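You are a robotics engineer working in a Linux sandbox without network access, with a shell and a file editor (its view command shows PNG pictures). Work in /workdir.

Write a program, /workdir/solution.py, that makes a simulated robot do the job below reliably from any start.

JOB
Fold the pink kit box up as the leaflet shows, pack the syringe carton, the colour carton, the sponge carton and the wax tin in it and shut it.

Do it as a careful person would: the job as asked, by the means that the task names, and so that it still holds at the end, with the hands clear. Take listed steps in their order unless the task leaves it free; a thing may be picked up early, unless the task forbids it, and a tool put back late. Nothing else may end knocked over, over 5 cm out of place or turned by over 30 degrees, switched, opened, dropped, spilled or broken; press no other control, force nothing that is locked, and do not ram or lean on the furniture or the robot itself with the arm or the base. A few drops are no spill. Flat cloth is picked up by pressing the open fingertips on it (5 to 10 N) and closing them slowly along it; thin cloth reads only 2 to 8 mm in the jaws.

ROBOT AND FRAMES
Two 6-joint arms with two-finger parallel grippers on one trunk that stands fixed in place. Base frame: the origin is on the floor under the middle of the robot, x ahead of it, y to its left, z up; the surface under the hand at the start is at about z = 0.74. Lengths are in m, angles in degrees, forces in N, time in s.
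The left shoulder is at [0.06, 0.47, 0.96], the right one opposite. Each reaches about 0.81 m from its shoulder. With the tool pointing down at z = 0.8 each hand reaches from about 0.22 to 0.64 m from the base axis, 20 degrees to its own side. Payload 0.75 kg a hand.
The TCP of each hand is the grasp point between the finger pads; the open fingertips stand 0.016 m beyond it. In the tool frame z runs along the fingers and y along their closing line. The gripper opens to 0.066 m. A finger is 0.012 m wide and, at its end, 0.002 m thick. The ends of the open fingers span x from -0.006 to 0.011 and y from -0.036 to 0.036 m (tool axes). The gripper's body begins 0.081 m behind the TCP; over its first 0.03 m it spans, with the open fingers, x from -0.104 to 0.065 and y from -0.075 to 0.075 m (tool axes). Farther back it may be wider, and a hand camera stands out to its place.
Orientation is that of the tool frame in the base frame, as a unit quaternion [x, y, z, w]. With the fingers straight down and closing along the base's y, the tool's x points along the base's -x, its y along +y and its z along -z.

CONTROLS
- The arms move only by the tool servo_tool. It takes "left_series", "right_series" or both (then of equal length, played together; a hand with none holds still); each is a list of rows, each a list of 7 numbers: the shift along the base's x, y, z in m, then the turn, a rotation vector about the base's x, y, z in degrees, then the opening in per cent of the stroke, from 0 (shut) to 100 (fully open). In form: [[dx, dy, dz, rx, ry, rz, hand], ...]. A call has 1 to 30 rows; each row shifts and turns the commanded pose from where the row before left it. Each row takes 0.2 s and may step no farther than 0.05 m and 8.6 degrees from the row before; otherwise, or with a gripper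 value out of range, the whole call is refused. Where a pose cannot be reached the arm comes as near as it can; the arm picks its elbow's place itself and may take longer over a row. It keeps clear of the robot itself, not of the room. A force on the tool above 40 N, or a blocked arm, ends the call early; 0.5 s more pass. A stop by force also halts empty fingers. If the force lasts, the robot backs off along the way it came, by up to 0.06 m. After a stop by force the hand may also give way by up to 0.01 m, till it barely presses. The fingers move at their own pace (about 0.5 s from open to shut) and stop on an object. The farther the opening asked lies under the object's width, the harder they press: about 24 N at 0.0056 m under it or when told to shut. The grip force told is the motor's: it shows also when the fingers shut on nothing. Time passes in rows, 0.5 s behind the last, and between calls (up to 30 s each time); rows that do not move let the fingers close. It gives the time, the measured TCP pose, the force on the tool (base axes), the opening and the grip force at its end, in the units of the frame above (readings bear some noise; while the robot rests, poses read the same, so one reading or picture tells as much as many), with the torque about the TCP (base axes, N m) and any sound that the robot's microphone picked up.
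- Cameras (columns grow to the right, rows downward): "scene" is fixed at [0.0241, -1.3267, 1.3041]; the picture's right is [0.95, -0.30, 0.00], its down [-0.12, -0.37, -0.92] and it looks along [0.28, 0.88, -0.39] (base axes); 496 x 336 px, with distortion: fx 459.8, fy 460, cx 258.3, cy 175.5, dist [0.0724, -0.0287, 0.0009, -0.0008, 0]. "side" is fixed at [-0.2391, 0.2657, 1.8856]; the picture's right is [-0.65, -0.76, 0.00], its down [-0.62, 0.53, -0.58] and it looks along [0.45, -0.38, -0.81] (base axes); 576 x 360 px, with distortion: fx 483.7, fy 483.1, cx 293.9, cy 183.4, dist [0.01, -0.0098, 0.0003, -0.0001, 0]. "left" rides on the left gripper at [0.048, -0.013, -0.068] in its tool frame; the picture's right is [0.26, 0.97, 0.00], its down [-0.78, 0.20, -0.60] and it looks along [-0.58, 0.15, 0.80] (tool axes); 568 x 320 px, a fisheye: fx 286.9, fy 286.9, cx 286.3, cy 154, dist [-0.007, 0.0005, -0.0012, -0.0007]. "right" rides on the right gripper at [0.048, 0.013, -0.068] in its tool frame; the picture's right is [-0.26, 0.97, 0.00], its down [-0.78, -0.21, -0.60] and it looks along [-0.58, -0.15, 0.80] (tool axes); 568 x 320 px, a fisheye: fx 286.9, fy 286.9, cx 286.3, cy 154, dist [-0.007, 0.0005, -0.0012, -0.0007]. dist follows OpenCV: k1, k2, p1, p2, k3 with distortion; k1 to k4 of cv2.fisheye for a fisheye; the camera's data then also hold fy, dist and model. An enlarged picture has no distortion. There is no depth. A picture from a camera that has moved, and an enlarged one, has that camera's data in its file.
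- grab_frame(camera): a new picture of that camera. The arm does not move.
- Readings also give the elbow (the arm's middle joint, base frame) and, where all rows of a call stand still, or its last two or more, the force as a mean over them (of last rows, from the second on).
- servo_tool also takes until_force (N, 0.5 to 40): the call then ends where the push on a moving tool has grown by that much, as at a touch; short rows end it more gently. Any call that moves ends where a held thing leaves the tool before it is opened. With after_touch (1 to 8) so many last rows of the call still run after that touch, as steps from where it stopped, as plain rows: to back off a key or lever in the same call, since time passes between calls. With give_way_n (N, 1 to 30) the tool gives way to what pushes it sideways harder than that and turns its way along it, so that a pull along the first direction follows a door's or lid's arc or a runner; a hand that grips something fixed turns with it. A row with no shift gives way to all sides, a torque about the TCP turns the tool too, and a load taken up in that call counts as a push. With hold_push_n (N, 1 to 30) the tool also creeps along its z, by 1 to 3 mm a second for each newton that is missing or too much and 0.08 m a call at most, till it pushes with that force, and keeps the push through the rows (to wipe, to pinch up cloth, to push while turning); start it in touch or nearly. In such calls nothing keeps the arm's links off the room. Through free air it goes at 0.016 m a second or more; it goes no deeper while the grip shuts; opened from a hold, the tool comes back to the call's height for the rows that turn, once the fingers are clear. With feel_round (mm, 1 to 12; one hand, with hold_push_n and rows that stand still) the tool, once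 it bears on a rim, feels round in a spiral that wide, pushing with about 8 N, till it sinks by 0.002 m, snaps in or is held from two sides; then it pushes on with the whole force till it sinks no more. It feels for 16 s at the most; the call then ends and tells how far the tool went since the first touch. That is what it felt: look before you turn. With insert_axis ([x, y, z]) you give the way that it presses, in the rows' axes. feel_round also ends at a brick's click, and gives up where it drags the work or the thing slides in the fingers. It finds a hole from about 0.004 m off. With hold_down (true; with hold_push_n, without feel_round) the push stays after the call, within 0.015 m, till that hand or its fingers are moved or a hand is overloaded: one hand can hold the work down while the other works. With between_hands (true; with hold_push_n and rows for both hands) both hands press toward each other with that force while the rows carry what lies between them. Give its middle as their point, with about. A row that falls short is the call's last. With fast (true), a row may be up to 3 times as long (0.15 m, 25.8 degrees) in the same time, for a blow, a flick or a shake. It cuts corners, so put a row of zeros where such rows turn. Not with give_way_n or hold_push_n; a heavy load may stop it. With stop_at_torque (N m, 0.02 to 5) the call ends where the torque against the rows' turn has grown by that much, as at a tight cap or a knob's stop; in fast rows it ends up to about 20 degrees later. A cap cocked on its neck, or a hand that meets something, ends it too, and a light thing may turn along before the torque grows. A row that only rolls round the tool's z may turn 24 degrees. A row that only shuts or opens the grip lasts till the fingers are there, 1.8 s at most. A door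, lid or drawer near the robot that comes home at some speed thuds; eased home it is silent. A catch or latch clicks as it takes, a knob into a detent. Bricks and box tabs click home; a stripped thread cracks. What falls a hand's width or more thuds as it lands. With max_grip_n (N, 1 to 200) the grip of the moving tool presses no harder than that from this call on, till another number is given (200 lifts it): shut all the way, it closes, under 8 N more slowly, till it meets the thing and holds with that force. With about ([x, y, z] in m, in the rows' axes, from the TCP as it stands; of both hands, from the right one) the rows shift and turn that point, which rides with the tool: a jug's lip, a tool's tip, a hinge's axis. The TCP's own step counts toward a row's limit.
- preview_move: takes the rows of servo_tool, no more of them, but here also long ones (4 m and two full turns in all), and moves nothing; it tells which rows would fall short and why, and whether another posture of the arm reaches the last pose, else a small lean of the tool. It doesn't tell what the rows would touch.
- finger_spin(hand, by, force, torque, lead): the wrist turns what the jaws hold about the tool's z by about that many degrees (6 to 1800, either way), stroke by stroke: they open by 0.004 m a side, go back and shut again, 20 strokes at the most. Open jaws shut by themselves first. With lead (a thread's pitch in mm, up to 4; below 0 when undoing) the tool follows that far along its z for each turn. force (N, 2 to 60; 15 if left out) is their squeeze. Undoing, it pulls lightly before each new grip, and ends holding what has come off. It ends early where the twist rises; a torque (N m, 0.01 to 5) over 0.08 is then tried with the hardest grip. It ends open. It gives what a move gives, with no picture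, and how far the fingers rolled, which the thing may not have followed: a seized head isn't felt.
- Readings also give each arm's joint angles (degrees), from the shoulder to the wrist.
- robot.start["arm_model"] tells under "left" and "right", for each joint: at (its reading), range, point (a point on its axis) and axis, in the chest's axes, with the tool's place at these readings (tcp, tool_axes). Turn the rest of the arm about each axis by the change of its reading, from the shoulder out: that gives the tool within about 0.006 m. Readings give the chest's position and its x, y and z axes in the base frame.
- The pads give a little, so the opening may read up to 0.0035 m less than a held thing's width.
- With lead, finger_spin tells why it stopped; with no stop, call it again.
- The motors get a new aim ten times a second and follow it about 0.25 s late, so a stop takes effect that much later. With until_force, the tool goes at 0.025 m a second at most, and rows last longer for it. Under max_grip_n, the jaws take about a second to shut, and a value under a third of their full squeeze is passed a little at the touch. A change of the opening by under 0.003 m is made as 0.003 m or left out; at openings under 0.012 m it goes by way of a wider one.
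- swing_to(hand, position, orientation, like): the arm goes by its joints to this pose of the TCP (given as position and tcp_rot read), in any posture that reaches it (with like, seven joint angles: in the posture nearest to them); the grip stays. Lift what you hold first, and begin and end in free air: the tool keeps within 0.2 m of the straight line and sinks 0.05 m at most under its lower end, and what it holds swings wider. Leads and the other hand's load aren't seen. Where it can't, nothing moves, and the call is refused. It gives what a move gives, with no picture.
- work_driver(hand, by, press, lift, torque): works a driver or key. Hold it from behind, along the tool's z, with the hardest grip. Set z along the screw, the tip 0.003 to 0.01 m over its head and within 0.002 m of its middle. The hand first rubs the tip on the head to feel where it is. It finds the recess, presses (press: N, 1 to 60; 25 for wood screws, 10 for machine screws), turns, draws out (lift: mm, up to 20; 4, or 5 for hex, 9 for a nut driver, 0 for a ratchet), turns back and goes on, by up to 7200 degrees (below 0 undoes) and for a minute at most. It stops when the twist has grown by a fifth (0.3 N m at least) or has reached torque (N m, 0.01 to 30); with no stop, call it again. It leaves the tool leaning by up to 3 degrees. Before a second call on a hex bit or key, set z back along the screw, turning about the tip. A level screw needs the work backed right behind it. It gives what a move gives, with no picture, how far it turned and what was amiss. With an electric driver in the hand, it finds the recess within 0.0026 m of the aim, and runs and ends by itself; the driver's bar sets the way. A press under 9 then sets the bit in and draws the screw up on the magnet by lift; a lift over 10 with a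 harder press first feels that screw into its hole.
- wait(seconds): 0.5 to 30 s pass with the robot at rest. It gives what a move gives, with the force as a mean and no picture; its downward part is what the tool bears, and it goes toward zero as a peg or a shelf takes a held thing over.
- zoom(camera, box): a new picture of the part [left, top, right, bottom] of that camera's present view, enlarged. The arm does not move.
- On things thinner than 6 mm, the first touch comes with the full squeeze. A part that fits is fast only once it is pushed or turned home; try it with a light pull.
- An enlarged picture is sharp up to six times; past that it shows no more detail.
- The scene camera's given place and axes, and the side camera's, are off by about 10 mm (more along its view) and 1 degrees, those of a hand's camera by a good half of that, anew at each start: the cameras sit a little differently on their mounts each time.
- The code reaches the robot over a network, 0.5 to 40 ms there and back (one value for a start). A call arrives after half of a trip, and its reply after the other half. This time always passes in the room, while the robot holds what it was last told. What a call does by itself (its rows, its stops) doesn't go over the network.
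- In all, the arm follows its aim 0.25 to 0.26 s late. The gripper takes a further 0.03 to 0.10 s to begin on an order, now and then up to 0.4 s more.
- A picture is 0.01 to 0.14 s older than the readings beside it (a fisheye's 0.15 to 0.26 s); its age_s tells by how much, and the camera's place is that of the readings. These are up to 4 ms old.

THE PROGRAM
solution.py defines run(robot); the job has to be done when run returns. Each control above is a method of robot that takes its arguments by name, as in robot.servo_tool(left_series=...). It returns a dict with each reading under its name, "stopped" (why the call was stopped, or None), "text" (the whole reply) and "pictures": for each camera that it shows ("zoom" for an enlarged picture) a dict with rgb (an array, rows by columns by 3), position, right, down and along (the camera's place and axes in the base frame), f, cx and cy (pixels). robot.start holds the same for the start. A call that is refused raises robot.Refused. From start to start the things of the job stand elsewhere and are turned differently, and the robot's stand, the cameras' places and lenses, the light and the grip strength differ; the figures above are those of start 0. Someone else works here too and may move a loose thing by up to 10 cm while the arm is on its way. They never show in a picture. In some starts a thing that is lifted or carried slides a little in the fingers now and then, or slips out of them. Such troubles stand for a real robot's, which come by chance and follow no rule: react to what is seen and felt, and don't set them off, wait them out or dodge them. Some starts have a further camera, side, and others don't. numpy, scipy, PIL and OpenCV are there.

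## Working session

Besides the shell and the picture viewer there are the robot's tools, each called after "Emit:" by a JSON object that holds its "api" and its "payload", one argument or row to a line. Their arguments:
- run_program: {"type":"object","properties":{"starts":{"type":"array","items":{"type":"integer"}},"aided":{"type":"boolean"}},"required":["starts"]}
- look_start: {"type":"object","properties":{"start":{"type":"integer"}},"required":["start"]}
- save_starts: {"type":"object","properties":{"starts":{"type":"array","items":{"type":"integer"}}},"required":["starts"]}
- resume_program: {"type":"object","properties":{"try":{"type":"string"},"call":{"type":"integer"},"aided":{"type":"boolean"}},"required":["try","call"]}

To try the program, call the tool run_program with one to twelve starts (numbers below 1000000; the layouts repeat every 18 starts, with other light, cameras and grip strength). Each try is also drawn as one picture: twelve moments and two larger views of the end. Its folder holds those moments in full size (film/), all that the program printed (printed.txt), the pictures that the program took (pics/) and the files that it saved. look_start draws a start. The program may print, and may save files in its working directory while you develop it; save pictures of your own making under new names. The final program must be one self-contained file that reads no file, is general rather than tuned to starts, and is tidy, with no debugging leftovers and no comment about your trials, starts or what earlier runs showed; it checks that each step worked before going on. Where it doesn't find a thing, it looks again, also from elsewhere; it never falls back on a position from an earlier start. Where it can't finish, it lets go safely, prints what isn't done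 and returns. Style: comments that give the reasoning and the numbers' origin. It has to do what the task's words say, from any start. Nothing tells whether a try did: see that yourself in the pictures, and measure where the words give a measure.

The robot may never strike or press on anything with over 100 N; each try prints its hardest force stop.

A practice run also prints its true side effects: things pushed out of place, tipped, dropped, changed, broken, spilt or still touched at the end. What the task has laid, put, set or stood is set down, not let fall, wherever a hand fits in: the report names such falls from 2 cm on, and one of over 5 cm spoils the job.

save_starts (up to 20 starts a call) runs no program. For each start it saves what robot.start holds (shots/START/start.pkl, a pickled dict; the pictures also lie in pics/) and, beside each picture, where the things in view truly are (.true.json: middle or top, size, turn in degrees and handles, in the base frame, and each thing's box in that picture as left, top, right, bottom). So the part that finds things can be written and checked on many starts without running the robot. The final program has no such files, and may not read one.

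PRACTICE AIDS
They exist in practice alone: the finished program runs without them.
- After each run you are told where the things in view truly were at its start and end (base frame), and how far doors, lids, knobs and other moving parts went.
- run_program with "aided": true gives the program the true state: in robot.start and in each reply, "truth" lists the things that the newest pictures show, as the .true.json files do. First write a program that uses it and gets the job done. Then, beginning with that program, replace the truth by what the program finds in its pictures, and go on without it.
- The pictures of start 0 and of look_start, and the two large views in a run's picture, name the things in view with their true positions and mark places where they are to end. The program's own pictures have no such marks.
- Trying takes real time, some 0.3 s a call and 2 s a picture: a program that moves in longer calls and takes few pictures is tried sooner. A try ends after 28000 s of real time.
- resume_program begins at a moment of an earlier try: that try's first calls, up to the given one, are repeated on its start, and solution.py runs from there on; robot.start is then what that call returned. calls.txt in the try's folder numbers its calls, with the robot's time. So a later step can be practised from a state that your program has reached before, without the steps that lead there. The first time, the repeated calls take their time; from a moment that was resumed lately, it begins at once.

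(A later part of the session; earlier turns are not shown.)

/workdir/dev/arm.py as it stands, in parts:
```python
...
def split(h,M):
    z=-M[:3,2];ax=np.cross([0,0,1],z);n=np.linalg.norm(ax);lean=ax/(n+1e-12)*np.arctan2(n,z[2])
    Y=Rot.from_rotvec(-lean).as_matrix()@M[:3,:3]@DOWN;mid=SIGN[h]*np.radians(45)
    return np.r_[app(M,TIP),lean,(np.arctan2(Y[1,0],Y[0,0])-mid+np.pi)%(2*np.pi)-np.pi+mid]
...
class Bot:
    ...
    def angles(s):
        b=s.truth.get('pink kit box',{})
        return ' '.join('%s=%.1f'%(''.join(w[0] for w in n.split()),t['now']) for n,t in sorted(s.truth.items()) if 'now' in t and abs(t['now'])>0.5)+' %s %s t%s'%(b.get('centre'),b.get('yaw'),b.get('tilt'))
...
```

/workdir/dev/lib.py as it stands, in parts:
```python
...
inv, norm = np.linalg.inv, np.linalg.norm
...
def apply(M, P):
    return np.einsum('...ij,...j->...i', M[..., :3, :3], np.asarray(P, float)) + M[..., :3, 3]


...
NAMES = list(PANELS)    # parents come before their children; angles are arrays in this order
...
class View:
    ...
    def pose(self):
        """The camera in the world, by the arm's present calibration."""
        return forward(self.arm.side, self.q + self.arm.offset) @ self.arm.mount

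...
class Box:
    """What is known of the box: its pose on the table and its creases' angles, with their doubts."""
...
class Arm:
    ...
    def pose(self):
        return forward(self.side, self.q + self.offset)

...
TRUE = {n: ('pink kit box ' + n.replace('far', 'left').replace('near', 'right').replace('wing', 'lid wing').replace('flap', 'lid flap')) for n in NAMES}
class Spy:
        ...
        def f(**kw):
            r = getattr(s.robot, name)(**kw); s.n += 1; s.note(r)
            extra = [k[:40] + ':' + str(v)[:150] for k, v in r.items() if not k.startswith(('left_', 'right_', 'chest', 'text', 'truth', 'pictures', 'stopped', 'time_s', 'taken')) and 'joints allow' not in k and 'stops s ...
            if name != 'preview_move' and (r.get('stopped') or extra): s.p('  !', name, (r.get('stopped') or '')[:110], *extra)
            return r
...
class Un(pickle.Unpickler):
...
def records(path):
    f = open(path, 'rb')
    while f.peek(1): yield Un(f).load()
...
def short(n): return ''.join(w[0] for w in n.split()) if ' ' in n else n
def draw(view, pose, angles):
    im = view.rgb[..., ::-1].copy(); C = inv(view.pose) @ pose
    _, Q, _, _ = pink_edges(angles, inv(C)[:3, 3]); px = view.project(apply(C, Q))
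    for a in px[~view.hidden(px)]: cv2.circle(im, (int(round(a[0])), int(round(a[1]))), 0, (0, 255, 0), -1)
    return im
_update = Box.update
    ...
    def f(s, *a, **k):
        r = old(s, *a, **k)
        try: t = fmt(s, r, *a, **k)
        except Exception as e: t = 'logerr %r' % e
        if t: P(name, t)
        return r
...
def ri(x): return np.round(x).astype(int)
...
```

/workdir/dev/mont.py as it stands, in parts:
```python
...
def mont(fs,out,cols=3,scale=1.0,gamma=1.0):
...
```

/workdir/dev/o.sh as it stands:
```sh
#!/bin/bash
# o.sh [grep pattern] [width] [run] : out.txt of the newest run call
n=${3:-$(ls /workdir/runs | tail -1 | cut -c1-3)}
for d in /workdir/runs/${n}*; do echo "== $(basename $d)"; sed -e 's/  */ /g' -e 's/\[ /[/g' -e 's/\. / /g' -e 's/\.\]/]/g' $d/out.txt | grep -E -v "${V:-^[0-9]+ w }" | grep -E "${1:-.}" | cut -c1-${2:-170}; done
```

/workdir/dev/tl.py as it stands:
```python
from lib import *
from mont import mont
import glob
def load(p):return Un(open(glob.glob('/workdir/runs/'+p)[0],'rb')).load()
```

```bash
cd /workdir; cat dev/ear.py
```

```text
def pin(b,a,at,yaw,lean,toward,P=22):
    H=lambda z:hand((*at,z),yaw,lean,toward);a.side=0
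    b.move(a,H(70),g=0,free=True,quiet=True);b.move(a,H(10),free=True,quiet=True)
    b.move(a,[H(z) for z in(7,5,4,4,4,4)],push=[0,0,-P-2],quiet=True)
    b.move(a,[H(4)]*3,hold_push_n=float(P*cs(lean)[0]),hold_down=True,tag='pin')
def unpin(b,a):
    G=b.g(a);a.k=1;b.move(a,[G,sh(0,0,2)@G,sh(0,0,5)@G],push=[0,0,0],quiet=True);b.move(a,sh(0,0,80)@G,free=True,quiet=True)

def earpose(b,name,th,yaw,w,gap=0):
    par,pt,d,poly=PANELS[name];su=np.sign(pt[0]);F=frames({par:min(90,b.ang[par]+3),name:th})[name];s=abs(poly[:,1]).max()*1000-73.3-15
    E=app(F,np.array([su*102,pt[1]+d[1]*s,0])*MM);n=F[:3,2];E[2]=np.clip(E[2],0.011,0.014)
    R=rot('y',-su*np.clip((th-70)*0.25,0,15))@hand((0,0,0),yaw,28,90*d[1])[:3,:3];side=np.sign(R[0,1]*su)
    C=np.array([[x,side*(w/2+y),16] for x in(-1.35,8.5) for y in(0,2.1)])*MM
    mid=C.mean(0);nh=np.r_[n[:2],0]/np.linalg.norm(n[:2])
    return T(R,E-R@mid-nh*(((C-mid)@R.T@n).max()+gap*MM))
def ear(b,a,name,yaw,end=138,wait=15):
    th0=b.ang.get(name,0);W=lambda th:float(np.clip(40-th*0.3,26,50));P=lambda th,gap=0:earpose(b,name,th,yaw,W(th),gap)
    b.move(a,sh(0,0,60)@P(th0,9),g=W(th0),free=True,quiet=True);b.see(a,False)
    b.move(a,P(th0,9),step=15,free=True,quiet=True)
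    for ts in(np.linspace(th0,60,10),np.linspace(66,end,10)):
        b.move(a,[P(t) for t in ts],g=[W(t) for t in ts],tag='swept');b.snap(a.h);b.snap('side');b.p(b.angles())
    b.wait(wait)
    b.move(a,[P(t) for t in np.linspace(end,62,8)],quiet=True);b.move(a,sh(0,0,60)@P(62),quiet=True);sync(b);b.p(b.angles())
```

View /workdir/runs/055_start4/film.png

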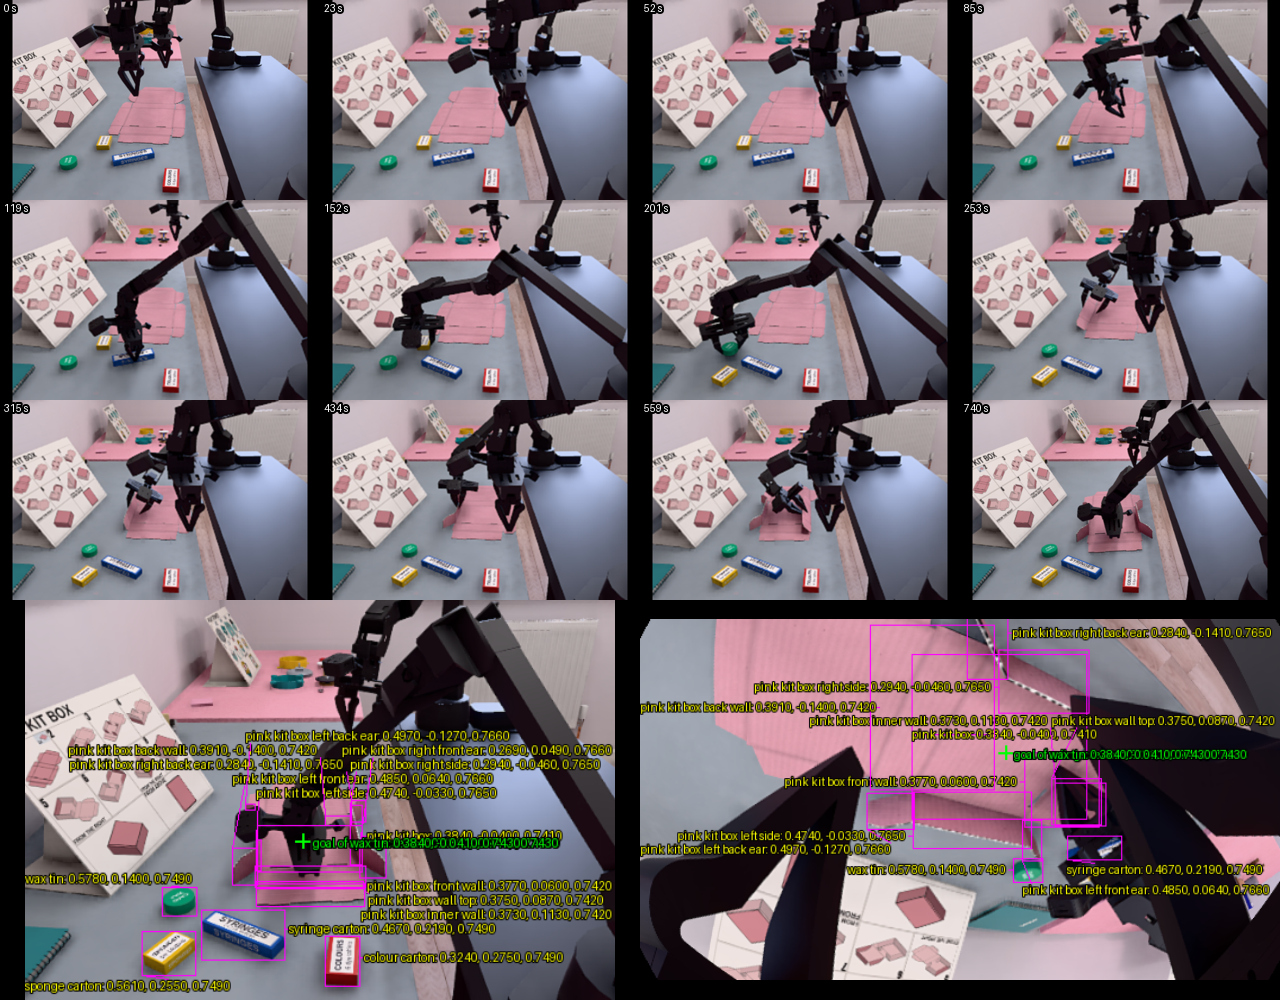

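```bash
cd /workdir/dev && cat > t_g.py <<'E'
from tl import *
import lib
lib.SPY=type('S',(),{'p':lambda s,*a:None,'fresh':{},'truth':{}})()
run=sys.argv[1];ns=[int(a) for a in sys.argv[2].split(',')];ims=[]
for r in records(glob.glob('/workdir/runs/%s/data.pkl'%run)[0]):
    if r[0]=='update' and r[1] in ns:
        _,n,view,(pose,ang,doubt),T=r
        b=Box();b.pose,b.angles,b.doubt=pose.copy(),ang.copy(),doubt.copy();ok=lib._update(b,view)
        print(n,ok,'eye',ri(apply(inv(pose),view.pose[:3,3])),*['%s=%.0f>%.0f±%.1f(%s)'%(short(m),ang[i],b.angles[i],b.doubt[i],T.get(TRUE[m],{}).get('now')) for i,m in enumerate(NAMES) if i and (doubt[i]>1 or abs(b.angles[i]-T.get(TRUE[m],{}).get('now',b.angles[i]))>2)])
        ims.append(draw(view,b.fit.pose,b.fit.angles))
mont(ims,'/workdir/v/m.png',int(sys.argv[3]) if len(sys.argv)>3 else 2,float(sys.argv[4]) if len(sys.argv)>4 else 1,0.8)
E
python3 t_g.py 055_start4 159,161,265,298; cat mont.py
```

```text
159 True eye [ -4   9 255] fs=37>21±1.9(34.1)
161 True eye [ 91 -90 258] fs=21>29±1.1(34.1)
265 True eye [-165   15  262] ffe=0>0±0.3(-36.4) ns=92>92±0.3(93.2) nfe=0>0±0.3(-37.0) nbe=0>0±0.3(-37.0)
298 True eye [-138  -47  263] ffe=0>0±0.3(-36.4) fbe=0>0±0.3(-36.5) nfe=0>0±0.3(-36.9) nbe=89>89±12.0(-36.9)
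import sys,cv2,numpy as np
def mont(fs,out,cols=3,scale=1.0,gamma=1.0):
    ims=[cv2.imread(f) if isinstance(f,str) else f for f in fs]
    H=max(i.shape[0] for i in ims);W=max(i.shape[1] for i in ims)
    T=[]
    for f,i in zip(fs,ims):
        o=np.zeros((H,W,3),np.uint8);o[:i.shape[0],:i.shape[1]]=(255*(i/255.)**gamma).astype(np.uint8)
        if isinstance(f,str): cv2.putText(o,f.split('/')[-1][:-4],(3,14),0,0.5,(0,255,255),1)
        T.append(o)
    while len(T)%cols:T.append(np.zeros((H,W,3),np.uint8))
    g=np.vstack([np.hstack(T[i:i+cols]) for i in range(0,len(T),cols)])
    cv2.imwrite(out,cv2.resize(g,None,fx=scale,fy=scale,interpolation=cv2.INTER_AREA if scale<1 else cv2.INTER_CUBIC))
if __name__=='__main__':
    mont(sys.argv[4:],'/workdir/v/m.png',int(sys.argv[1]),float(sys.argv[2]),float(sys.argv[3]))
```

View /workdir/v/m.png

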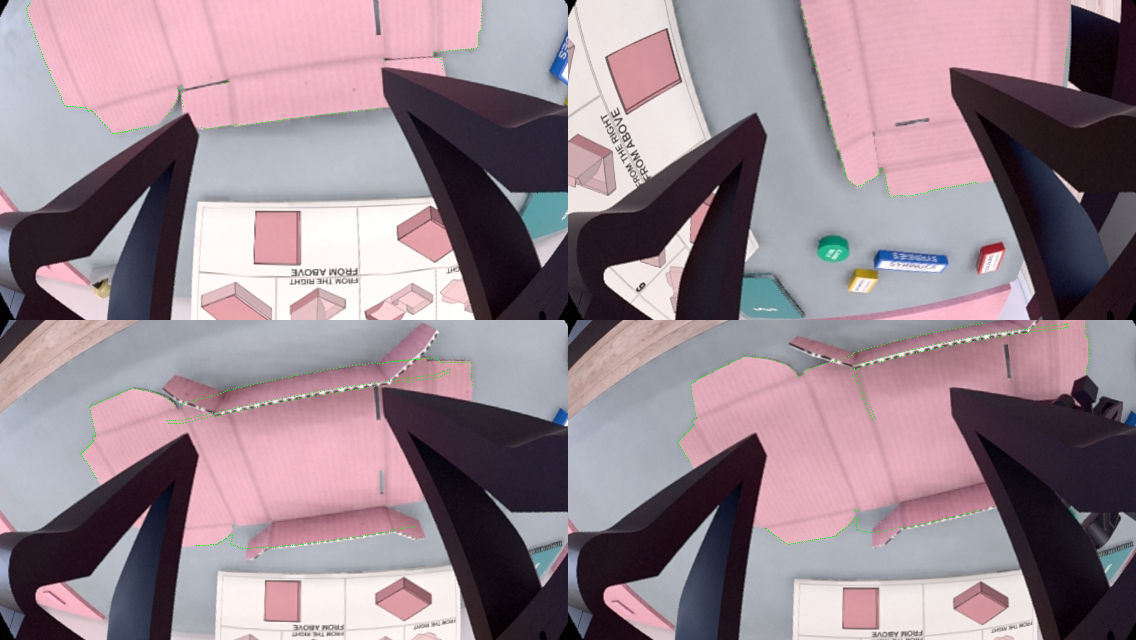

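```bash
cd /workdir/dev && V=xxx ./o.sh ' w ' 120 | head -70
```

```text
== 055_start4
58 pick syr l True at [435 168 17] err [-2.3 -4.5 -1.1] lean 0 w 29.2 G 7.8
77 pick spo l True at [540 92 90] err [-1.3 -4.9 0.2] lean 15 w 38.9 G 7.4
100 pick wax l True at [623 191 60] err [-1.7 -4.6 0 ] lean 15 w 47.4 G 6.0
119 w r tip [-2 -62 3] miss [2 2 0] F [-2 -5 22] w 65.5 G 0 press
120 w r tip [-2 -63 3] miss [2 3 0] F [2 3 10] w 65.9 G 0 press
132 w r tip [77 0 2] miss [1 0 0] F [5 3 24] w 65.5 G 0 press
133 w r tip [77 0 2] miss [1 0 0] F [5 3 20] w 65.5 G 0 press
134 w r tip [76 0 3] miss [1 0 0] F [-2 -1 19] w 65.9 G 0 draw_arc
135 w r tip [76 -1 2] miss [2 0 0] F [5 3 13] w 65.9 G 0 draw_arc
136 w r tip [77 -1 2] miss [1 1 0] F [6 4 13] w 61.4 G 11 draw_arc
137 w r tip [79 0 4] miss [0 0 0] F [5 2 16] w 55.1 G 7 draw_arc
146 w r tip [111 -1 8] miss [2 1 2] F [-3 -3 1] w 65.9 G 0 draw_arc
150 w r tip [76 -3 2] miss [0 3 1] F [3 2 16] w 65.9 G 0 press
151 w r tip [76 -3 2] miss [0 3 1] F [6 4 13] w 65.5 G 0 press
152 w r tip [75 -3 3] miss [1 3 0] F [1 0 14] w 55.5 G 2 draw_arc
153 w r tip [79 -3 4] miss [-2 3 0] F [3 1 19] w 48.8 G 0 draw_arc
164 w r tip [107 -2 10] miss [0 2 1] F [-3 -3 0] w 65.9 G 0 draw_arc
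166 w r tip [68 -2 3] miss [2 2 0] F [3 -1 19] w 65.5 G 0 press
167 w r tip [68 -2 3] miss [2 2 0] F [5 3 13] w 65.1 G 0 press
168 w r tip [68 -3 3] miss [2 3 0] F [0 -1 14] w 50.0 G 0 draw_arc
169 w r tip [72 -4 4] miss [-2 4 0] F [6 1 16] w 9.6 G 6 draw_arc
178 w r tip [84 -2 22] miss [1 2 1] F [-1 -3 0] w 65.9 G 0 draw_arc
182 w r tip [50 1 3] miss [1 0 0] F [0 -1 16] w 64.8 G 0 press
183 w r tip [50 1 3] miss [1 0 0] F [2 1 14] w 64.8 G 0 press
184 w r tip [50 0 4] miss [2 0 0] F [-1 -1 14] w 51.8 G 0 draw_arc
185 w r tip [53 0 7] miss [-3 0 -5] F [4 4 16] w 17.4 G 7 draw_arc
208 w r tip [-77 0 4] miss [0 0 -1] F [0 -2 30] w 65.9 G 0 press
209 w r tip [-78 -1 4] miss [0 1 -1] F [1 2 18] w 65.5 G 0 press
210 w r tip [-78 -2 3] miss [0 2 -1] F [-1 3 16] w 65.9 G 0 draw_arc
211 w r tip [-79 -2 3] miss [1 2 0] F [-3 1 19] w 59.9 G 11 draw_arc
212 w r tip [-80 -3 4] miss [1 3 0] F [-5 -3 23] w 55.5 G 10 draw_arc
221 w r tip [-114 -1 10] miss [3 1 0] F [1 0 1] w 65.9 G 0 draw_arc
224 w r tip [-75 0 3] miss [1 0 0] F [-4 -3 21] w 65.1 G 0 press
225 w r tip [-75 0 3] miss [1 0 0] F [0 1 9] w 65.9 G 0 press
226 w r tip [-76 -1 4] miss [2 1 -1] F [-3 -3 16] w 54.0 G 1 draw_arc
227 w r tip [-78 -1 4] miss [3 1 0] F [-6 -4 16] w 46.6 G 1 draw_arc
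236 w r tip [-104 -1 11] miss [3 1 0] F [1 0 1] w 65.9 G 0 draw_arc
241 w r tip [-64 0 3] miss [-1 0 0] F [-2 -1 18] w 65.5 G 0 press
242 w r tip [-64 0 3] miss [0 0 0] F [0 1 11] w 65.9 G 0 press
243 w r tip [-66 -1 3] miss [1 1 0] F [-4 -1 14] w 40.0 G 0 draw_arc
244 w r tip [-70 -1 7] miss [0 0 0] F [-1 0 5] w 12.2 G 3 draw_arc
253 w r tip [-86 -1 26] miss [0 1 -3] F [0 1 0] w 65.9 G 0 draw_arc
256 w r tip [-51 1 4] miss [-1 -1 0] F [-1 -1 16] w 64.8 G 0 press
257 w r tip [-52 1 4] miss [-1 0 0] F [-1 0 14] w 64.8 G 0 press
258 w r tip [-53 0 4] miss [0 0 0] F [-2 0 16] w 51.4 G 0 draw_arc
259 w r tip [-52 -1 4] miss [3 1 -2] F [-1 1 18] w 20.0 G 15 draw_arc
284 w l tip [-2 57 3] miss [2 -2 1] F [0 -1 23] w 0.0 G 23 press
285 w l tip [-2 57 3] miss [2 -2 1] F [3 -6 17] w 0.0 G 23 press
290 w r tip [-56 -38 11] miss [-2 -2 -3] F [1 0 -1] w 27.0 G 0 sweep_ear
295 w r tip [-43 -91 12] miss [-1 -1 0] F [2 1 -2] w 27.0 G 0 sweep_ear
```

```bash
cd /workdir/dev && cat e36.py e37.py e39.py e40.py; cat ../runs/053*/out.txt | cut -c1-200 | head -60
```

```text
def main(b):
    b.load('/workdir/runs/046_start4/s1.pkl');R,L=b.R,b.L;L.side=R.side=0;af=b.ang['lid flap']
    H=lambda z:hand((0,74.5,z),0,45,90)
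    unpin(b,L);b.move(L,H(70),free=True,quiet=True);b.exact(L,H(55));b.move(L,[H(z) for z in(52,50,50,50)],push=[0,-1,-12],tag='hold')
    b.move(R,flappose(0,0,af,60),g=36,free=True,quiet=True);b.exact(R,flappose(0,0,af,19),2,step=12)
    b.move(R,[b.g(R)]*7,g=0,max_grip_n=10,tag='grip')
    b.move(R,[flappose(x*0.8,x*0.2,af,19) for x in(5,12,20,28,35)],step=12,tag='lift');sl(b)
    b.wait(10);b.move(R,[flappose(x*0.8,x*0.2,af,19) for x in(27,18)],step=12,quiet=True)
    b.move(R,[b.g(R)]*3,g=36,max_grip_n=200,quiet=True);b.move(R,flappose(14,4,af,80),quiet=True);sl(b)
    b.move(R,[hand((0,-300,150),0,0),hand((0,-310,80),0,45,-90)],g=0,quiet=True);b.dump('s1')
    P=lambda ab,al,l,s=105:hand((0,*lidpt(ab,al,s,3)),0,l,-90)
    b.move(R,[hand((0,-300,14),0,45,-90),hand((0,-250,14),0,45,-90),hand((0,-236,45),0,55,-90)],step=12,quiet=True);sl(b)
    for x in((30,10,62,110),(55,12,65,85),(75,14,60,60),(90,16,55,45)):
        b.move(R,P(*x),step=10,tag='push');sl(b)
    b.wait(15)
    for x in((90,30,50,80),(89,50,45),(88,62,42)):
        b.move(R,P(*x),step=10,tag='push');sl(b)
    b.dump('s2')
    for x in((87,70,42),(87,76,42),(87,82,42),(88,88,42),(89,92,42)):
        b.move(R,P(*x),step=4,tag='push');sl(b)
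    b.watch((0,50,50),0.12,'side');b.dump('s3')
    b.move(R,sh(0,-20,70)@b.g(R),step=5,quiet=True);sl(b);b.wait(10);sl(b);b.watch((0,0,50),0.12,'side');b.watch((0,0,50),0.12)
def main(b):
    b.load('/workdir/runs/048_start4/s1.pkl');R,L=b.R,b.L;L.side=0;R.side=-1
    Q=lambda v,z,l,w=66:hand((0,v,z),0,l,-90,-1,w)
    P=lambda ab,al,l,s,w=66:Q(*lidpt(ab,al,s,1.5),l,w)
    b.move(R,Q(-300,40,60),g=66,free=True,quiet=True);b.exact(R,Q(-290,7,60))
    b.move(R,[Q(-262,7,60),Q(-250,14,60),Q(-232,36,62)],step=6,tag='scoop');sl(b)
    for x in((25,12,65,102),(45,14,65,106),(65,15,65,111),(80,15,62,116),(92,16,58,120)):
        b.move(R,P(*x),step=10,tag='push');sl(b)
    b.wait(15)
    for x in((90,30,55,120,66),(89,48,50,118,30),(88,62,45,116,0)):
        b.move(R,P(*x),g=[x[-1]],step=10,tag='push');sl(b)
    b.dump('s2')
    for x in((87,70,42),(87,76,42),(87,82,42),(88,88,42),(89,92,42)):
        b.move(R,P(*x,114,0),step=4,tag='push');sl(b)
    b.watch((0,50,50),0.12,'side');b.dump('s3')
    b.move(R,sh(0,-20,70)@b.g(R),step=5,quiet=True);sl(b);b.wait(10);sl(b);b.watch((0,0,50),0.12,'side');b.watch((0,0,50),0.12)
def main(b):
    b.load('/workdir/runs/050_start4/s1.pkl');R,L=b.R,b.L;L.side=0;R.side=0
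    ab,al,af=state(b)
    P=lambda t,s:hand((0,*lidpt(87,t-87,s,3)),0,42,-90)
    b.move(R,[P(154,80),P(153,68)],step=4,tag='slide');ab,al,af=state(b);b.p(ab,al,af)
    H=lambda p,l=50:hand((0,*p),0,l,90)
    b.move(L,[H((140,130)),H(flappt(ab,al,af,24,20))],free=True,quiet=True);b.exact(L,H(flappt(ab,al,af,24,4)))
    def servo(p,l=50,n=3):
        for i in range(n):
            b.move(L,H(p,l),step=3,push=[0,-F[0],0],quiet=True);b.wait();e=b.tip(L)[1]-p[0]
            if e<1.5:break
            F[0]=min(14,F[0]+e*1.0)
        b.p('tip',np.round(b.tip(L),1),F,np.round(L.force));sl(b)
    F=[1]
    for f in(85,112):servo(flappt(ab,al,f,24,2.5))
    t0=ab+al
    for t in(162,167,171):
        p=flappt(87,t-87,270-t,22,2.5);p[1]=max(p[1],56);p[0]=min(p[0],60)
        b.move(L,H(p),step=3,push=[0,-F[0],0],quiet=True,other=(R,P(153+(t-t0)*1.2,68),0));servo(p)
    b.watch((0,50,50),0.12,'side');b.dump('s3')
    b.move(L,[sh(0,4,0)@b.g(L),sh(0,25,5)@b.g(L)],push=[0,0,0],step=3,tag='off');sl(b);state(b)
    b.move(L,[H((100,110),35),H((52,100),35)],free=True,quiet=True)
    for z,f in((60,3),(53,5),(50,7)):b.move(L,H((52,z),35),step=4,push=[0,0,-f],tag='press');sl(b)
    b.move(R,sh(0,-50,60)@b.g(R),quiet=True)
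    b.wait(30);b.move(L,[H((52,55),35),H((60,110),35)],step=5,push=[0,0,0],quiet=True);sl(b)
    b.wait(30);sl(b);b.watch((0,0,50),0.12,'side');b.watch((0,0,50),0.12)
def main(b):
    b.load('/workdir/runs/050_start4/s1.pkl');R,L=b.R,b.L;L.side=0;R.side=0
    ab,al,af=state(b);t0=ab+al;b.p(ab,al,af)
    def H(t,s,up=0,w=36,dip=46):
        return hand((0,*lidpt(86,t-86,s,1.5+up)),0,dip-(180-t),90,-1,w)
    b.move(L,[hand((0,140,140),0,30,90),H(t0,140,25)],g=36,free=True,quiet=True);b.exact(L,H(t0,134,6))
    b.move(L,H(t0+1,132),step=3,push=[0,0,-2],tag='take');sl(b)
    b.move(R,[sh(0,-20,30)@b.g(R),hand((0,-130,90),-90,35,-90)],g=50,quiet=True);state(b)
    b.move(R,hand((0,-95,34),-90,35,-90),free=True,quiet=True);b.exact(R,hand((0,-84,34),-90,35,-90));sl(b);b.dump('s2');v0=b.tip(R)[1]
    b.move(R,[b.g(R)]*2,push=[0,2,0],quiet=True)
    for t,s,F in((t0,122,2),(t0,112,4),(t0,104,5),(163,104,5),(167,104,5),(170,104,5)):
        b.move(L,H(t,s),step=3,push=[0,-F,-2],tag='tuck');sl(b);b.p(np.round(b.tip(L,1),1),np.round(b.tip(R),1))
    b.watch((0,50,50),0.12,'side');b.dump('s3')
    b.move(L,[H(170,112,0,40,35),H(170,120,0,55,15)],g=[40,55],step=3,push=[0,0,-3],tag='off');sl(b)
    for t,f in((175,4),(179,6),(181,8)):b.move(L,H(t,122,0,55,0),step=3,push=[0,0,-f],tag='press');sl(b)
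    b.wait(30);b.move(L,[H(178,122,0,55,0),H(170,122,40,55,10)],step=5,push=[0,0,0],quiet=True);sl(b)
    b.move(R,sh(0,-50,60)@b.g(R),push=[0,0,0],quiet=True);sl(b)
    b.wait(30);sl(b);b.watch((0,0,50),0.12,'side');b.watch((0,0,50),0.12)
913 85.74948809779394 71.4 61.3
923 exact l [ 1.2 57.1 99.9] err [ 1.2 -0.1 -0.3]
924 take l tip [-0.9 60.1 89.9] err [-0.9  1.6 -1.6] F [-0. -1.  0.] w 35.9 G 0.0 
926  a [87, 71.3, 61.3, 96.4, 94.4, 94.8, 99.8] [0.397, -0.025, 0.741] 0 L [ 0. -1.  0.]
936 exact r [  0.4 -84.5  33.4] err [ 0.4 -0.5 -0.6]
938  a [86, 73.9, 61.2, 96.4, 94.3, 94.8, 99.8] [0.395, -0.036, 0.741] 0 L [-1.  1.  1.]
938 STATE s2
940 tuck l tip [-0.7 50.1 87.2] err [-0.7  1.6 -2.8] F [-1.  4.  0.] w 36.3 G 0.6 
942  a [85, 72.3, 78.0, 96.4, 94.3, 94.8, 99.8] [0.396, -0.035, 0.741] 0 L [-1.  4.  0.]
942 [-0.7 66.8 80.1] [  0.6 -84.4  34.1]
943 tuck l tip [-1.3 39.6 84.8] err [-1.3  0.3 -1.3] F [-1.  5.  2.] w 36.3 G 1.0 
945  a [85, 71.8, 102.5, 96.4, 94.3, 94.8, 99.8] [0.396, -0.035, 0.741] 0 L [-1.  5.  2.]
945 [-1.3 56.3 77.7] [  0.7 -84.5  34.2]
946 tuck l tip [-1.3 31.4 81.5] err [-1.3 -0.6 -1.5] F [-2.  6.  2.] w 36.3 G 1.1 
948  a [86, 72.8, 122.5, 96.4, 94.2, 94.8, 99.8] [0.396, -0.036, 0.741] 0 L [-2.  6.  2.]
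948 [-1.3 48.1 74.4] [  0.8 -84.6  34.2]
949 tuck l tip [-1.7 31.1 73. ] err [-1.7 -3.8  1.5] F [ 2. -0. -0.] w 36.3 G 0.5 
951  a [85, 74.6, 124.2, 96.4, 93.9, 94.8, 99.8] [0.395, -0.036, 0.741] 0 L [ 2. -0. -0.]
951 [-1.6 46.9 64.1] [  0.8 -84.7  34.5]
952 tuck l tip [-1.5 32.2 65.9] err [-1.5 -4.   2.4] F [ 2. -1. -0.] w 35.9 G 0.5 
954  a [86, 77.7, 125.4, 96.4, 93.9, 94.8, 99.8] [0.395, -0.036, 0.741] 0 L [ 2. -1. -0.]
954 [-1.5 47.1 55.9] [  0.8 -84.6  34.6]
955 tuck l tip [-2.9 34.1 59.3] err [-2.9 -2.8  2. ] F [0. 0. 2.] w 36.3 G 1.5 
957  a [86, 80.8, 124.1, 96.4, 93.9, 94.8, 99.8] [0.394, -0.036, 0.741] 0 L [0. 0. 2.]
957 [-2.9 48.6 48.5] [  0.9 -84.5  34.8]
958     watch bw=86.1 fw=89.4 iw=94.6 lbe=89.3 lfe=89.6 llw=96.4 ls=89.0 l=80.8 lf=124.1 rbe=99.8 rfe=89.6 rlw=93.9 rs=89.7 wt=84.5 [0.394, -0.036, 0.741] -179.0 t0
958 STATE s3
959 off l tip [-2.7 67.5 66.4] err [-2.7  2.1 -1.9] F [-2.  3.  1.] w 54.8 G 0.7 
961  a [86, 81.2, 91.7, 96.4, 93.8, 89.3, 99.8] [0.394, -0.017, 0.741] 0 L [-2.  3.  1.]
962 press l tip [-3.  70.8 58. ] err [-3.   1.9 -4.9] F [-2.  4.  2.] w 54.4 G 0.1 
964  a [87, 87.8, 90.3, 96.4, 93.8, 89.3, 99.8] [0.395, -0.017, 0.741] 0 L [-2.  4.  2.]
965 press l tip [-3.1 72.6 45.5] err [-3.1  3.  -7. ] F [ 1. -4.  1.] w 54.4 G 0.1 
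967  a [87, 92.9, 86.8, 96.4, 93.8, 90.0, 99.8] [0.394, -0.016, 0.741] 0 L [ 2. -4.  1.]
968 press l tip [-2.9 72.7 40.9] err [-2.9  3.1 -6.4] F [ 2. -3.  3.] w 54.4 G 0.0 
970  a [88, 94.4, 85.5, 96.4, 93.8, 90.6, 99.8] [0.394, -0.016, 0.741] 0 L [ 2. -3.  3.]
974  a [88, 94.9, 84.8, 96.4, 93.8, 89.8, 99.8] [0.394, -0.016, 0.741] 0 L [ 1. -2. -1.]
977  a [88, 94.9, 84.8, 96.4, 93.8, 89.8, 99.8] [0.394, -0.016, 0.741] 0 L [ 2. -0. -2.]
980  a [88, 94.9, 84.8, 96.4, 93.8, 89.8, 99.8] [0.394, -0.016, 0.741] 0 L [ 1.  1. -1.]
981     watch bw=87.5 fw=89.4 iw=94.6 lbe=89.8 lfe=89.6 llw=96.4 ls=89.7 l=94.9 lf=84.8 rbe=99.8 rfe=89.6 rlw=93.8 rs=89.7 wt=84.4 [0.394, -0.016, 0.741] -179.0 t0
982     watch bw=87.5 fw=89.4 iw=94.6 lbe=89.8 lfe=89.6 llw=96.4 ls=89.7 l=94.9 lf=84.8 rbe=89.8 rfe=89.6 rlw=93.8 rs=89.7 wt=84.4 [0.394, -0.016, 0.741] -179.0 t0
```

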